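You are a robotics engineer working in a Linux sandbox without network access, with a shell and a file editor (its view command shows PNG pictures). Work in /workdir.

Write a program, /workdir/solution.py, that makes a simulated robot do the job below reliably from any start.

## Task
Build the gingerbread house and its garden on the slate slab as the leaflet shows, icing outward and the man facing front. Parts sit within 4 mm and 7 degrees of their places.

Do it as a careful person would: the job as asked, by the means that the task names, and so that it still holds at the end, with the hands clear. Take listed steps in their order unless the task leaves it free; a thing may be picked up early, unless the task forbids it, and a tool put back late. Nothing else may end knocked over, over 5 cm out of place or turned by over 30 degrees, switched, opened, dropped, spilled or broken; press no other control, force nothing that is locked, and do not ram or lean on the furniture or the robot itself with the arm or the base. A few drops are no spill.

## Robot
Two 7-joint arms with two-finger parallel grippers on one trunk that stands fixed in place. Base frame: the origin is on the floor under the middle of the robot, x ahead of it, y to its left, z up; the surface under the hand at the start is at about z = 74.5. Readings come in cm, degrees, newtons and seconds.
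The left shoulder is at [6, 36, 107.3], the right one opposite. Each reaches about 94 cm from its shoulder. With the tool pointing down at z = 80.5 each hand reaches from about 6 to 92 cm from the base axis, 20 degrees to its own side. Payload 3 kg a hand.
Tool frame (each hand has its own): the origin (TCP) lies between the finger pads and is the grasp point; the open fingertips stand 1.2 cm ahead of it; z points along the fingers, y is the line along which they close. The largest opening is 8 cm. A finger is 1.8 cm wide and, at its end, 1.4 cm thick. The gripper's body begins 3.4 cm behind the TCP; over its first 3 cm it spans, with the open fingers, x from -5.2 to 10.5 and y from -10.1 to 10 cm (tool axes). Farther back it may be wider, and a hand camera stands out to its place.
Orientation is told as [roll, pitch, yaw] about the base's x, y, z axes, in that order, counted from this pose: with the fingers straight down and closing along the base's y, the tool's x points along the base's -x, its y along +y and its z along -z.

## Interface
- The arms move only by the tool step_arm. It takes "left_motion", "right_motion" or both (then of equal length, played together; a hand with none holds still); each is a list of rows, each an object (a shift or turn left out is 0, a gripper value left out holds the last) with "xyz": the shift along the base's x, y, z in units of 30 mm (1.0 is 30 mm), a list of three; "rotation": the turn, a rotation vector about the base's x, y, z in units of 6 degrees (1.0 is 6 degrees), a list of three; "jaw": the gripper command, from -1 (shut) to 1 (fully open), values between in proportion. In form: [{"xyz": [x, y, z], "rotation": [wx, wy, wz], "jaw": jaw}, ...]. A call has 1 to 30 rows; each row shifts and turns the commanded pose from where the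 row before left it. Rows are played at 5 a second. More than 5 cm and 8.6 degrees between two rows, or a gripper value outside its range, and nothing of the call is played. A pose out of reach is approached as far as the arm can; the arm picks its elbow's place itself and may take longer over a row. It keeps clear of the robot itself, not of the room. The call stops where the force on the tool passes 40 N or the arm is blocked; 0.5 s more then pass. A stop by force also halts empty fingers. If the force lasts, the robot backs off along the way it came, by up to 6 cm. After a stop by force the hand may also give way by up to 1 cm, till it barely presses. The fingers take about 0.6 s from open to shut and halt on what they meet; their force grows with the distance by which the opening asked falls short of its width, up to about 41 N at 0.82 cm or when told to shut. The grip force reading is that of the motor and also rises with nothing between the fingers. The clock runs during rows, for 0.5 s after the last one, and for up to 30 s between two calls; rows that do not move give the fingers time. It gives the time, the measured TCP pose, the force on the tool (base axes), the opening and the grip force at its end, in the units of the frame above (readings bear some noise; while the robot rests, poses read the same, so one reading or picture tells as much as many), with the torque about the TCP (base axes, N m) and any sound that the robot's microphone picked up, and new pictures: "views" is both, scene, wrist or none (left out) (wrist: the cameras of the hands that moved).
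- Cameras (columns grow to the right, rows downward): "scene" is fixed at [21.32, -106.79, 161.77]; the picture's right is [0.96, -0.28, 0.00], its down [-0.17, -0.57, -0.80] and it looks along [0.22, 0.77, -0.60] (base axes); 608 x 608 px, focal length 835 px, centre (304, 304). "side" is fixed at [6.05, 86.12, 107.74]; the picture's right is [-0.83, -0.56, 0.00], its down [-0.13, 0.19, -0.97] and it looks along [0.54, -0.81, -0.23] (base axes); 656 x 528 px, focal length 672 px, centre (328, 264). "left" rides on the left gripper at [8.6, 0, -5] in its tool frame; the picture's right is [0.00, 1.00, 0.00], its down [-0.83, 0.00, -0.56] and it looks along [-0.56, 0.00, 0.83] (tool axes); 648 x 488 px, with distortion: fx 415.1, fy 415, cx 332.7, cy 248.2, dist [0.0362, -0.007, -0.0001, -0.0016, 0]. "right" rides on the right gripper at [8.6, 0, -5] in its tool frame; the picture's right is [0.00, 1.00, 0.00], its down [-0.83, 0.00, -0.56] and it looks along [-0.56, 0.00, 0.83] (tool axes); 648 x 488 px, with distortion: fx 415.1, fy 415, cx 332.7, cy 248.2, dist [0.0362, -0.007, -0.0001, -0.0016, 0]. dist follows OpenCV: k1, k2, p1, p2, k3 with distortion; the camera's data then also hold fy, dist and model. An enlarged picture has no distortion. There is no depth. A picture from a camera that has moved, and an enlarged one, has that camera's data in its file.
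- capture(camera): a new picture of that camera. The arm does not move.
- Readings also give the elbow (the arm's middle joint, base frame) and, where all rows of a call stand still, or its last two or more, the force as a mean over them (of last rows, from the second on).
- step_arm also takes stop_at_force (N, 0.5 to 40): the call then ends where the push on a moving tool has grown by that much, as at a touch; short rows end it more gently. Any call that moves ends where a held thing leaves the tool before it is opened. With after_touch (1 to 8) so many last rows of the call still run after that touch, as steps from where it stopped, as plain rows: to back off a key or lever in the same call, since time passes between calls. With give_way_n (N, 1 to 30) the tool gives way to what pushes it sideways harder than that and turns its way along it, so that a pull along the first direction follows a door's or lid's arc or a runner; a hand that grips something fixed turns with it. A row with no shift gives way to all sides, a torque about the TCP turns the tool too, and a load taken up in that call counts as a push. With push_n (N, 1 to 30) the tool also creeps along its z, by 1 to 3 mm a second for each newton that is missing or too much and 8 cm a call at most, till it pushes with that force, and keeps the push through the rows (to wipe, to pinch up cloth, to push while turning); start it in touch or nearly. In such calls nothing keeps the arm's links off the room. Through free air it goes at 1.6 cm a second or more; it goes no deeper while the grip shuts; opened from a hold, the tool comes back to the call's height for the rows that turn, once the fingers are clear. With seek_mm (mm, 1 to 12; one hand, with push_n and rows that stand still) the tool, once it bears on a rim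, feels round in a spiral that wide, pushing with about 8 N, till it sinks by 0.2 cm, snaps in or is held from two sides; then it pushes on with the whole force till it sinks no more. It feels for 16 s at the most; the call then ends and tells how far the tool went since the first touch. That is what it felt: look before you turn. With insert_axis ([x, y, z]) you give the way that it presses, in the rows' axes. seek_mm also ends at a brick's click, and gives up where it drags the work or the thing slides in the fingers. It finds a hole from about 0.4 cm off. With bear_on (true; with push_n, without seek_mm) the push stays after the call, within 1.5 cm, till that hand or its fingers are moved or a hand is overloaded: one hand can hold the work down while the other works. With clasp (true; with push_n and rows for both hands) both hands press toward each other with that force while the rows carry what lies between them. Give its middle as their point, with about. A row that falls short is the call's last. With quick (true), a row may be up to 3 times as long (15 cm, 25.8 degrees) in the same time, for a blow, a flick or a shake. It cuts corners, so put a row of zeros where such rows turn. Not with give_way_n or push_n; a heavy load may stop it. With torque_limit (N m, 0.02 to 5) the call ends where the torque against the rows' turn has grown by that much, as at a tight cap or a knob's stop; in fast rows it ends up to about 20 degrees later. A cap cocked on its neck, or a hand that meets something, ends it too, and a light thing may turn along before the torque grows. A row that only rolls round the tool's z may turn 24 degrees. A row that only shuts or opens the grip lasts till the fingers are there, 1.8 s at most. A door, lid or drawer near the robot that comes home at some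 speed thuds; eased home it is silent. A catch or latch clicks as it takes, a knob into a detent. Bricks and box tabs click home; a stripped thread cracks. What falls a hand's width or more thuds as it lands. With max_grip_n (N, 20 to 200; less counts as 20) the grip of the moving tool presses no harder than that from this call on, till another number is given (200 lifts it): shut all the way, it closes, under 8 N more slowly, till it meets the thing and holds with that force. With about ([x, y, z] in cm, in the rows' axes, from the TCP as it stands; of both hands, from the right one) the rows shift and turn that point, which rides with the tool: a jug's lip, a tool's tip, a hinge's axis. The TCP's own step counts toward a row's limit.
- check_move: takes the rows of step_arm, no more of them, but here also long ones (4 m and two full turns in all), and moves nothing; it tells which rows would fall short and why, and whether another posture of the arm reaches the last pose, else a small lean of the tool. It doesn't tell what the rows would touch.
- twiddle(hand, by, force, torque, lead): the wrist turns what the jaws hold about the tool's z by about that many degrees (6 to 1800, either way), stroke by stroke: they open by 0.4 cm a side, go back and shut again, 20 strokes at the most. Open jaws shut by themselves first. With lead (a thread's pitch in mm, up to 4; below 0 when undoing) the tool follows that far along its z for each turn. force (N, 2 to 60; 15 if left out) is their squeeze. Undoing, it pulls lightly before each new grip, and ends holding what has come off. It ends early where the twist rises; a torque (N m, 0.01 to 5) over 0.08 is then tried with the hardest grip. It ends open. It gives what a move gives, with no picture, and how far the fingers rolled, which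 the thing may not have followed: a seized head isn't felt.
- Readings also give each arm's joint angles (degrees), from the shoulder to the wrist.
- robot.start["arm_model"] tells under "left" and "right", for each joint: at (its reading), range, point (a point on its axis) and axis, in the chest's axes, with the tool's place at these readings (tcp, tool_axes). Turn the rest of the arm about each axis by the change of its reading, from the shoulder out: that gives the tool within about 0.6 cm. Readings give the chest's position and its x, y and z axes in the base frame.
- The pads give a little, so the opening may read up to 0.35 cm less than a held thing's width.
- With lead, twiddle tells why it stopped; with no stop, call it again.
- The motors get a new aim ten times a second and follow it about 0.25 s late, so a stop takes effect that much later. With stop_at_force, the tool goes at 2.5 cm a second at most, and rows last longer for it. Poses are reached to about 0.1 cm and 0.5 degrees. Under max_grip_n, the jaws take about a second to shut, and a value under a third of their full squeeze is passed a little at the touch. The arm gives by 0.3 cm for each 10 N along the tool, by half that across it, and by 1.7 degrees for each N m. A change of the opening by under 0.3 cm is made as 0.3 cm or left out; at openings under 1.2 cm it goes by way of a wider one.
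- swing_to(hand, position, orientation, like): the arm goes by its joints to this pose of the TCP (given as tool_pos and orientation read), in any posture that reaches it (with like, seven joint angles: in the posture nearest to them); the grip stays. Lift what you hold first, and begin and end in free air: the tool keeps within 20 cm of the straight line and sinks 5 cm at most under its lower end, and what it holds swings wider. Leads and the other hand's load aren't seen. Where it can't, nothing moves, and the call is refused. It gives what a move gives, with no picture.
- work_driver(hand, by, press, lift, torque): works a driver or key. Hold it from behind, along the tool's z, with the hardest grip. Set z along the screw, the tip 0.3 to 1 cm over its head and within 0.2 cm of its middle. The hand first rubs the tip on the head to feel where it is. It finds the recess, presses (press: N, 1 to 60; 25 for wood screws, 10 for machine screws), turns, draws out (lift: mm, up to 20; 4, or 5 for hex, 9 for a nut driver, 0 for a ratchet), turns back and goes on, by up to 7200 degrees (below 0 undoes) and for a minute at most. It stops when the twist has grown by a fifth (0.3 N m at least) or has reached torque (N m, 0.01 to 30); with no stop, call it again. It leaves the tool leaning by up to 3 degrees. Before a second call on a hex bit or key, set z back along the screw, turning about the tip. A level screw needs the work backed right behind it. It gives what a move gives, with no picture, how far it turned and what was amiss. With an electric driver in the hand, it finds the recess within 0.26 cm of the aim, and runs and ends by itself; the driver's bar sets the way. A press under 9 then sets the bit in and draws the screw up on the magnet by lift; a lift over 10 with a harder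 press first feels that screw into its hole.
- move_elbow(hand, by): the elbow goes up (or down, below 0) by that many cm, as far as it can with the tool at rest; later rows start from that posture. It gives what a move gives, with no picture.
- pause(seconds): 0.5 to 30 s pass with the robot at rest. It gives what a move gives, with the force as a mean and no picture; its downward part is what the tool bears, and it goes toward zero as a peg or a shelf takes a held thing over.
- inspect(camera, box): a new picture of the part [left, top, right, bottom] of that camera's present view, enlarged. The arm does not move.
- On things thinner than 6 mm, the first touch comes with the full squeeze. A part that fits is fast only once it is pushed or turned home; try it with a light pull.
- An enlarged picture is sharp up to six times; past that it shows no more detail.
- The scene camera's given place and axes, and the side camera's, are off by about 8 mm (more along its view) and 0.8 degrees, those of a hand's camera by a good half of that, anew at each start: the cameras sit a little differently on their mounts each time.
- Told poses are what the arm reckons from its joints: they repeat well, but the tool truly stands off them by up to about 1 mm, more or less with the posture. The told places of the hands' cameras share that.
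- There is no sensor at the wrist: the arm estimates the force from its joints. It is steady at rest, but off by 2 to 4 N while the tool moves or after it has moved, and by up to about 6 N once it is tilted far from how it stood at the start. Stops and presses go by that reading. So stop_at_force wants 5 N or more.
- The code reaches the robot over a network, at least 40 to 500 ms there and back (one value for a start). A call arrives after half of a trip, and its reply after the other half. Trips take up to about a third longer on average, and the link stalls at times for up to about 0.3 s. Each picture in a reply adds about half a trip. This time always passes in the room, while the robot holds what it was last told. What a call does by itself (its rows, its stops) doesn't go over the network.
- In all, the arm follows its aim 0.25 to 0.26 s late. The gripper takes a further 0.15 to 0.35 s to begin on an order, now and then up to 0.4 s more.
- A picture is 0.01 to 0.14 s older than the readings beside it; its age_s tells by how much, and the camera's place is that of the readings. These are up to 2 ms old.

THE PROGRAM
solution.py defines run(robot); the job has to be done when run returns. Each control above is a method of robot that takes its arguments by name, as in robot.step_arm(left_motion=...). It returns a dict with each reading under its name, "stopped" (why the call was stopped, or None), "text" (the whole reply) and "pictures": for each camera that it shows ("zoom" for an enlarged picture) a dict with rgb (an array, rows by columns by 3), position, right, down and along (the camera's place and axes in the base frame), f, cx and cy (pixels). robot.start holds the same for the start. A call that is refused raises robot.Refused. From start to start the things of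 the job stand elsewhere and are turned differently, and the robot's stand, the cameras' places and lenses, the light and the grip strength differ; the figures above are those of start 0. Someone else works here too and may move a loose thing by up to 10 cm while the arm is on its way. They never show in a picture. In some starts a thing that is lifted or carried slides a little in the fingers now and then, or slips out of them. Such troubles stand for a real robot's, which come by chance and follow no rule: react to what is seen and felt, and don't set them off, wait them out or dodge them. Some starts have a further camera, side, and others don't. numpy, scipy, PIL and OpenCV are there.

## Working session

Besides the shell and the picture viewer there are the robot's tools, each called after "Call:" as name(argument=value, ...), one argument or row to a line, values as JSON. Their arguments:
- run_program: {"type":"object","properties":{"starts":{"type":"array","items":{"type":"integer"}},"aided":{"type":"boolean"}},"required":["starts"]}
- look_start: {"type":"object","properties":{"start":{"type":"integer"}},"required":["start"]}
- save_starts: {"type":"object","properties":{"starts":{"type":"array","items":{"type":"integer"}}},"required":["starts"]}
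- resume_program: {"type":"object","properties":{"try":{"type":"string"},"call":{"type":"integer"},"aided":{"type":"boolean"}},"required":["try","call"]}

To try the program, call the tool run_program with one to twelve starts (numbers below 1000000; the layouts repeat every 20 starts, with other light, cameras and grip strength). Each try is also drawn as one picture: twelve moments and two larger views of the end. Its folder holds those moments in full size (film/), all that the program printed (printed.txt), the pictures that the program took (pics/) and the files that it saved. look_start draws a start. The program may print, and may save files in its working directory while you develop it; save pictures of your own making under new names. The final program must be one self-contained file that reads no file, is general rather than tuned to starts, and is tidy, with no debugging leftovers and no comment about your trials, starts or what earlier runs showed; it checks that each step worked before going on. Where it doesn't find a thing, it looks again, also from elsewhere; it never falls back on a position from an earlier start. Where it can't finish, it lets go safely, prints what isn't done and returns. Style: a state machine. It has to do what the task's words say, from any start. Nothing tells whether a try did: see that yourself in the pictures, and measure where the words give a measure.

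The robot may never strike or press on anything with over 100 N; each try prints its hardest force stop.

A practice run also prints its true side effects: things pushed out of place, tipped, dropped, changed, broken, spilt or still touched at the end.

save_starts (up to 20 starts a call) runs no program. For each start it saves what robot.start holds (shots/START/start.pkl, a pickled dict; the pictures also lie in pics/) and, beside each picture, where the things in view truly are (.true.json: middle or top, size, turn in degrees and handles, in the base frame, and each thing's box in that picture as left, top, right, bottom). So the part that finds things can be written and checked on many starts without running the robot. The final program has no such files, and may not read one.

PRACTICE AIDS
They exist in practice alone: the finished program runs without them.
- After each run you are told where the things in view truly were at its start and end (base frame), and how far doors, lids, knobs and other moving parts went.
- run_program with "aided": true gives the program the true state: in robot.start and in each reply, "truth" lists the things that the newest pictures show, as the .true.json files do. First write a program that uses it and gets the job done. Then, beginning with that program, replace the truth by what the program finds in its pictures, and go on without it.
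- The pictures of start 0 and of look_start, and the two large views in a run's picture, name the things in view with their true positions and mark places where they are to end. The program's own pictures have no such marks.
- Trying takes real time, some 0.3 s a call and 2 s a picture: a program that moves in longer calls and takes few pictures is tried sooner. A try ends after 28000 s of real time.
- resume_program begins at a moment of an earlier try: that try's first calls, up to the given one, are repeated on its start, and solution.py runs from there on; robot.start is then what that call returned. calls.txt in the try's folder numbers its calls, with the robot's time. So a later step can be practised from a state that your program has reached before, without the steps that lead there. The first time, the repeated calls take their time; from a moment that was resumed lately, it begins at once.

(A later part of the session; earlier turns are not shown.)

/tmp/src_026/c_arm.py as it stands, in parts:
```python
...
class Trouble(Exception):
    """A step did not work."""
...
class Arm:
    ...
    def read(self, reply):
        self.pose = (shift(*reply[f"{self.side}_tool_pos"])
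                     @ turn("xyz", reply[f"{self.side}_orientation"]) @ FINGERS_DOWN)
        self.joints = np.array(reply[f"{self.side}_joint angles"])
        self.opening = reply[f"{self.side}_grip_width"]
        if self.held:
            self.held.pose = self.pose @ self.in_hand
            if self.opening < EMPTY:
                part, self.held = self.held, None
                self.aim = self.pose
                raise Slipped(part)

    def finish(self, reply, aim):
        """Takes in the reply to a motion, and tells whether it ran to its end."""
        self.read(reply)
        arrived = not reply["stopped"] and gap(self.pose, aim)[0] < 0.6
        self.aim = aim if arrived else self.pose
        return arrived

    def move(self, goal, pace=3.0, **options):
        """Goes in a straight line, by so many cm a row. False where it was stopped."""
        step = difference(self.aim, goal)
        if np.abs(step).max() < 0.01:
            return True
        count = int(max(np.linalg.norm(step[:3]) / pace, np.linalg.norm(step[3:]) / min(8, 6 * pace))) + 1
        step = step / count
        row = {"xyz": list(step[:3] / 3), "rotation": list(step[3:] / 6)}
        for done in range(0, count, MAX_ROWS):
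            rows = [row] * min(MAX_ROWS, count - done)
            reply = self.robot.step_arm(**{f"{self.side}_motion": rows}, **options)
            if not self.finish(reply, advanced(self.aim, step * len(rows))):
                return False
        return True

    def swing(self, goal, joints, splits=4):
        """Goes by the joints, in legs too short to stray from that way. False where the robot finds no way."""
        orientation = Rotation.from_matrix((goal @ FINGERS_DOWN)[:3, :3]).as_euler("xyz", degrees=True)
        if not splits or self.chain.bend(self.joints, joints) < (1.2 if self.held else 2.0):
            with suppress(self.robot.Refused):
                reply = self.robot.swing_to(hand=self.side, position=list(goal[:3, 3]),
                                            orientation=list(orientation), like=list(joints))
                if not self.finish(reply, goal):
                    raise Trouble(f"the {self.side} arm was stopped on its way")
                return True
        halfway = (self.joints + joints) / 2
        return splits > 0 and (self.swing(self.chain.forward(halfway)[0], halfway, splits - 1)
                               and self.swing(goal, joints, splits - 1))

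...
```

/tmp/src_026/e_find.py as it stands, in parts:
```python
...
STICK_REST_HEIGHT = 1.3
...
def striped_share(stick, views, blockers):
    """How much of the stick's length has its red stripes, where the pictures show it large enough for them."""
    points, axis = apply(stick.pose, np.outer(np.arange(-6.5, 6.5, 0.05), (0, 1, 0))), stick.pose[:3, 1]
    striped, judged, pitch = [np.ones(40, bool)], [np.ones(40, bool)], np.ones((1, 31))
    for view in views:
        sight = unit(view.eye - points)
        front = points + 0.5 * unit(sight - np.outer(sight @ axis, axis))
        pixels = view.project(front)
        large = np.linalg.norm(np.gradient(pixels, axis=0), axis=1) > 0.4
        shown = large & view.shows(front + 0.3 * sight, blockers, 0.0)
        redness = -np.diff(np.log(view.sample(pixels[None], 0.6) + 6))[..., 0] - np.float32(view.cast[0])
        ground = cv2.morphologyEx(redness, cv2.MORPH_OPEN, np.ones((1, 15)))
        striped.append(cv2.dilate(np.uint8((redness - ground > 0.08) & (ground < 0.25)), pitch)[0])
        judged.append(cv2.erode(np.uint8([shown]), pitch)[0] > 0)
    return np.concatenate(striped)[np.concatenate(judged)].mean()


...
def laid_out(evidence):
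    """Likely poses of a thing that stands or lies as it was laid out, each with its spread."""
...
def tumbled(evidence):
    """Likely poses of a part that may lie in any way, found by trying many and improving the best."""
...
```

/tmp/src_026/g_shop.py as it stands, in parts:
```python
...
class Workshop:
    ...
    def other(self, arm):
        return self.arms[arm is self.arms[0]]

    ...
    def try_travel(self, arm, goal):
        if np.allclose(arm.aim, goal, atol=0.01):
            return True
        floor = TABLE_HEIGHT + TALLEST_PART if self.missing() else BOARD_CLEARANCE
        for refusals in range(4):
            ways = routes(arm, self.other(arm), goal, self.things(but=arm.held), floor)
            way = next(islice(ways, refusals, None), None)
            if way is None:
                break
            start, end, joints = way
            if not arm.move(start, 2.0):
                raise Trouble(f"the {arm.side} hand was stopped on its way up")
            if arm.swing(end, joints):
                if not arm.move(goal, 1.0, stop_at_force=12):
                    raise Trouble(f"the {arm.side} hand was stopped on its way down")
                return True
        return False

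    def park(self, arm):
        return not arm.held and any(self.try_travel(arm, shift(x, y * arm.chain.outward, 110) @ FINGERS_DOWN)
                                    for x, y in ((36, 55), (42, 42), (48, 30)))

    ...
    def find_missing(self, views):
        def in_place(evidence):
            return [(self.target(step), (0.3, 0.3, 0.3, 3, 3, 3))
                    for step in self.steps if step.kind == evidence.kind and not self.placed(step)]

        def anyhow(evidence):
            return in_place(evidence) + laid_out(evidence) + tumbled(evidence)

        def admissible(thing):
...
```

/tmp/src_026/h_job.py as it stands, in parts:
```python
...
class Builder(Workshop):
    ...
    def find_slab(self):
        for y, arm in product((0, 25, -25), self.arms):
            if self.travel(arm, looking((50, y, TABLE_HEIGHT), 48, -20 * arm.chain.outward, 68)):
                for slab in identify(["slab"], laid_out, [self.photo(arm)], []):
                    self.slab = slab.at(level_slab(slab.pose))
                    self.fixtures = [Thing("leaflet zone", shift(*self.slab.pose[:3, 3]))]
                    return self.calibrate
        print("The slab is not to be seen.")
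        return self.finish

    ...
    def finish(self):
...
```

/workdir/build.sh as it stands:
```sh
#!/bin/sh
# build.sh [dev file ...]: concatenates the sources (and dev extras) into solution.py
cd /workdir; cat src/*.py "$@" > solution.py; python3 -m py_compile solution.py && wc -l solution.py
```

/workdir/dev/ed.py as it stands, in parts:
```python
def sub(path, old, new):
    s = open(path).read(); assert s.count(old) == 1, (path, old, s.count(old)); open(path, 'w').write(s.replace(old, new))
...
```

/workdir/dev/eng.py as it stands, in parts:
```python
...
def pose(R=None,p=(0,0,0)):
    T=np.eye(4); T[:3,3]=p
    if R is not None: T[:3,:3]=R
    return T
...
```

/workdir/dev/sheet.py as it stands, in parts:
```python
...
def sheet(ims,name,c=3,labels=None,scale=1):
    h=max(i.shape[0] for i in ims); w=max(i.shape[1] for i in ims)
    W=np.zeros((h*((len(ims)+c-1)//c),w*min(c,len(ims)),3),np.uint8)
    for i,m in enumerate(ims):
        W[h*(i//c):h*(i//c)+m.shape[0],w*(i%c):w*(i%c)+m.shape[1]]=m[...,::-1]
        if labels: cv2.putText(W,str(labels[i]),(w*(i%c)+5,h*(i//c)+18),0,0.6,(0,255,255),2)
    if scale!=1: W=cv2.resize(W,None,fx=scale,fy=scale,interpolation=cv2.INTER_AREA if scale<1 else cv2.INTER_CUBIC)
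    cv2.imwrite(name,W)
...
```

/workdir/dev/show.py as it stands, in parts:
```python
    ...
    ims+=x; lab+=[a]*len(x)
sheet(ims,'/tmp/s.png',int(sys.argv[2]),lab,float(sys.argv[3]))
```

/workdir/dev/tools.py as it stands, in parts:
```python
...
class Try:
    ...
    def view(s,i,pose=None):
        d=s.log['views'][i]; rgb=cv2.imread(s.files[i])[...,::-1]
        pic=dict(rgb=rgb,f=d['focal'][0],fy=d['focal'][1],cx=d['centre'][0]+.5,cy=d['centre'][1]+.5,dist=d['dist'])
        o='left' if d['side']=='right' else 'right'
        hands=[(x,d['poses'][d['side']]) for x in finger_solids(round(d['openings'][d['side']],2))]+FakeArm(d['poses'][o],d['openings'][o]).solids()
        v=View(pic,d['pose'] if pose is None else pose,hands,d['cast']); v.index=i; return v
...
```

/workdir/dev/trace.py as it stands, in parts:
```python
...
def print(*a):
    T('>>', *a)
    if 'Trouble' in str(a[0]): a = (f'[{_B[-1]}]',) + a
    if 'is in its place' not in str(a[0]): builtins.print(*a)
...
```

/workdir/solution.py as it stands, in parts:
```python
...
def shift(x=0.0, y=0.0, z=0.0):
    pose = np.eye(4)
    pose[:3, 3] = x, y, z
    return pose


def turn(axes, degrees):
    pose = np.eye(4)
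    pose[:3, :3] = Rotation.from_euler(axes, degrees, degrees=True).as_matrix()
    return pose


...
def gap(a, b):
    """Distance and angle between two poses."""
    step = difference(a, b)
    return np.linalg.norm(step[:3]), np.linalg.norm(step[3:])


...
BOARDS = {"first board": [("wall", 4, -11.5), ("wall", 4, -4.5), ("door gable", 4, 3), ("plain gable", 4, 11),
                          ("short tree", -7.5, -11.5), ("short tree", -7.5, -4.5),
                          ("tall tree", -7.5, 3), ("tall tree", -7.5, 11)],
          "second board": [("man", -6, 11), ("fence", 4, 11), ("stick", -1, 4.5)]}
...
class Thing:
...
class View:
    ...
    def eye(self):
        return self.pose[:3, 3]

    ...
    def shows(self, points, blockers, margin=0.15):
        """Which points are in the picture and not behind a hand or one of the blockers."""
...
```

```bash
cd /workdir; export PYTHONPATH=dev:/tmp:$PYTHONPATH; python3 - <<'E'
from ed import *
sub('src/e_find.py','''        large = np.linalg.norm(np.gradient(pixels, axis=0), axis=1) > 0.4
        shown = large & view.shows(front + 0.3 * sight, blockers, 0.0)
''','''        detail = np.minimum(np.linalg.norm(np.gradient(pixels, axis=0), axis=1), 1)
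        shown = (detail > 0.4) & view.shows(front + 0.3 * sight, blockers, 0.0)
''')
sub('src/e_find.py','(redness - ground > 0.08) &','(redness - ground > 0.08 * detail) &')
sub('src/g_shop.py','''        def anyhow(evidence):
            return in_place(evidence) + laid_out(evidence) + tumbled(evidence)
''','''        def in_rack(evidence):
            rest = shift(z=STICK_REST_HEIGHT) @ turn("z", 90) if evidence.kind == "stick" else np.eye(4)
            return [(fixture.pose @ shift(x, y) @ rest, (0.4, 0.4, 0.3, 1, 1, 3))
                    for fixture in self.fixtures for kind, x, y in BOARDS.get(fixture.kind, []) if kind == evidence.kind]

        def anyhow(evidence):
            return in_place(evidence) + in_rack(evidence) + laid_out(evidence) + tumbled(evidence)
''')
sub('src/g_shop.py','''            if not arm.move(start, 2.0):
                raise Trouble(f"the {arm.side} hand was stopped on its way up")
            if arm.swing(end, joints):
                if not arm.move(goal, 1.0, stop_at_force=12):
                    raise Trouble(f"the {arm.side} hand was stopped on its way down")
                return True
''','''            if arm.move(start, 2.0) and arm.swing(end, joints) and arm.move(goal, 1.0, stop_at_force=12):
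                return True
            if arm.stopped:
                raise Trouble(f"the {arm.side} arm was {arm.stopped.split(';')[0]}")
''')
sub('src/c_arm.py','''        self.opening = reply[f"{self.side}_grip_width"]
''','''        self.opening = reply[f"{self.side}_grip_width"]
        self.stopped = reply.get("stopped")
''')
sub('src/c_arm.py','''        arrived = not reply["stopped"] and''','''        arrived = not self.stopped and''')
sub('src/c_arm.py','''                if not self.finish(reply, goal):
                    raise Trouble(f"the {self.side} arm was stopped on its way")
                return True
''','''                return self.finish(reply, goal)
''')
sub('src/c_arm.py','False where the robot finds no way."""','False where it does not get there."""')
sub('src/c_arm.py','False where it was stopped."""','False where it does not get there."""')
sub('src/h_job.py','''        for y, arm in product((0, 25, -25), self.arms):
''','''        for y, arm in product((0, 25, -25), self.arms):
            self.park(self.other(arm))
''')
E
./build.sh; awk 'length>120' solution.py; python3 - <<'E'
from tools import *
R=Try('027_start107'); S=R.log['states'][5]
F=[Thing(*x) for x in S['fixtures']]; P=[Thing(*x) for x in S['parts']]
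for b in F:
    for kind,x,y in BOARDS.get(b.kind,[]):
        rest = shift(z=STICK_REST_HEIGHT) @ turn("z", 90) if kind == "stick" else np.eye(4)
        g=b.pose@shift(x,y)@rest; p=min((p for p in P if p.kind==kind),key=lambda p:gap(p.pose,g)[0]); print(kind,np.round(gap(p.pose,g),1))
E
sed -n '/def is_at/,/def rests/p' src/g_shop.py | head -3; ls runs/028_start216/pics/*.png | sed 's/.*\///' | awk -F_ '$1>545 && $1<780' | tr '\n' ' '
```

```text
2350 solution.py
                    for fixture in self.fixtures for kind, x, y in BOARDS.get(fixture.kind, []) if kind == evidence.kind]
wall [0.1 0.4]
wall [0.3 1.7]
door gable [8.2 0.1]
plain gable [7.8 0.3]
short tree [  0.2 179.9]
short tree [0.2 0.4]
tall tree [0.2 0.4]
tall tree [0.3 0.5]
man [0.2 0.9]
fence [0.  0.3]
stick [  0.2 179.7]
def is_at(part, place, distance=NEAR, angle=ALIGNED):
    """Whether the part is within so many cm and degrees of the place."""
    if part.kind == "stick":
548_left.png 551_left.png 561_left.png 564_left.png 566_left.png 570_left.png 572_left.png 573_zoom.png 576_left.png 584_left.png 587_left.png 589_left.png 592_left.png 594_left.png 595_zoom.png 599_left.png 606_left.png 609_left.png 611_left.png 614_left.png 616_left.png 617_zoom.png 621_left.png 628_left.png 631_left.png 633_left.png 636_left.png 638_left.png 639_zoom.png 651_right.png 654_right.png 665_right.png 666_left.png 667_zoom.png 674_left.png 677_left.png 692_left.png 695_left.png 698_left.png 701_left.png 704_left.png 705_zoom.png 710_left.png 713_left.png 734_right.png 736_right.png 738_right.png 742_left.png 743_right.png 744_zoom.png 749_right.png 752_right.png 767_right.png 768_left.png 769_zoom.png 775_right.png 776_left.png 777_zoom.png 
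```

```bash
cd /workdir; export PYTHONPATH=dev:/tmp:$PYTHONPATH; python3 - <<'E'
from ed import *
sub('src/g_shop.py','''raise Trouble(f"the {arm.side} arm was {arm.stopped.split(';')[0]}")''','''raise Trouble(f"the {arm.side} arm did not get on: {arm.stopped}")''')
sub('src/g_shop.py','''            return [(fixture.pose @ shift(x, y) @ rest, (0.4, 0.4, 0.3, 1, 1, 3))
                    for fixture in self.fixtures for kind, x, y in BOARDS.get(fixture.kind, []) if kind == evidence.kind]
''','''            return [(thing.pose @ shift(x, y) @ rest, (0.4, 0.4, 0.3, 1, 1, 3))
                    for thing in self.fixtures for kind, x, y in BOARDS.get(thing.kind, []) if kind == evidence.kind]
''')
from sheet import *
F=['runs/028_start216/pics/'+n+'.png' for n in '561_left 573_zoom 576_left 584_left 595_zoom 599_left 617_zoom 621_left 639_zoom 665_right 667_zoom 705_zoom 710_left 713_left 734_right'.split()]
sheet([cv2.resize(cv2.imread(f),(648,488))[...,::-1] for f in F],'/tmp/s.png',5,[f.split('/')[-1] for f in F],.6)
E
./build.sh; awk 'length>120' solution.py
```

```text
2350 solution.py
```

View /tmp/s.png

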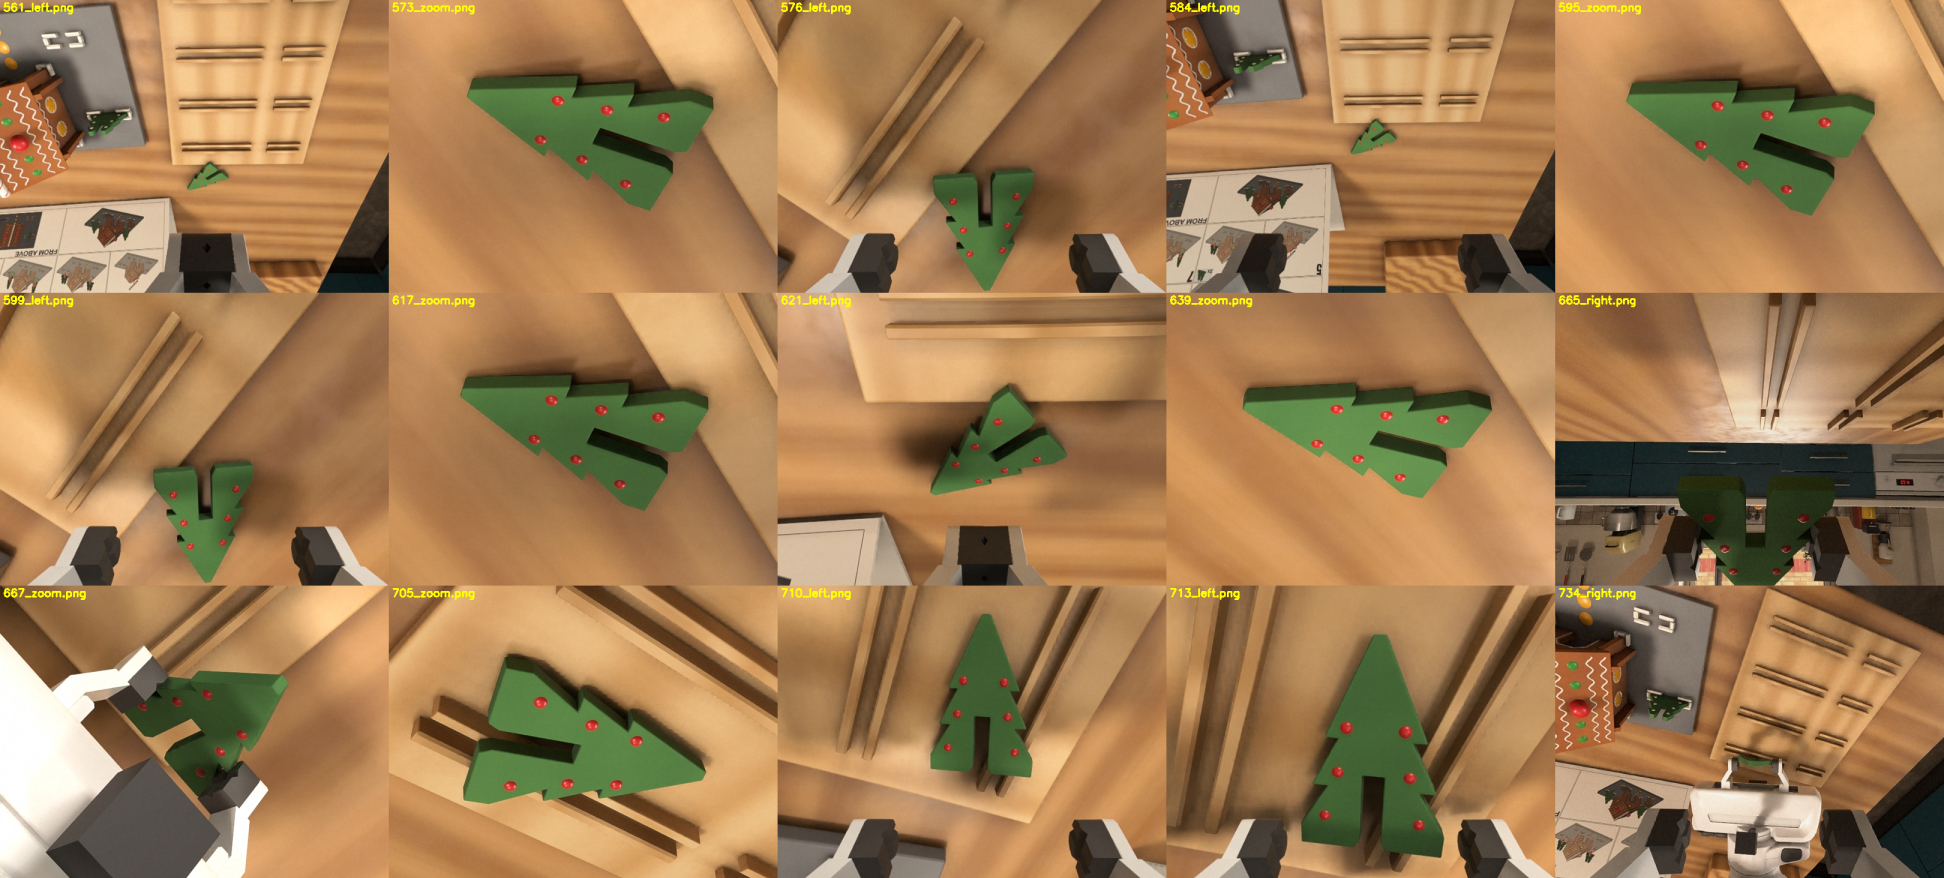

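```bash
cd /workdir; ./build.sh; cp solution.py /tmp/final_034.py; rm -rf /tmp/src_034; cp -r src /tmp/src_034
```

```text
2350 solution.py
```

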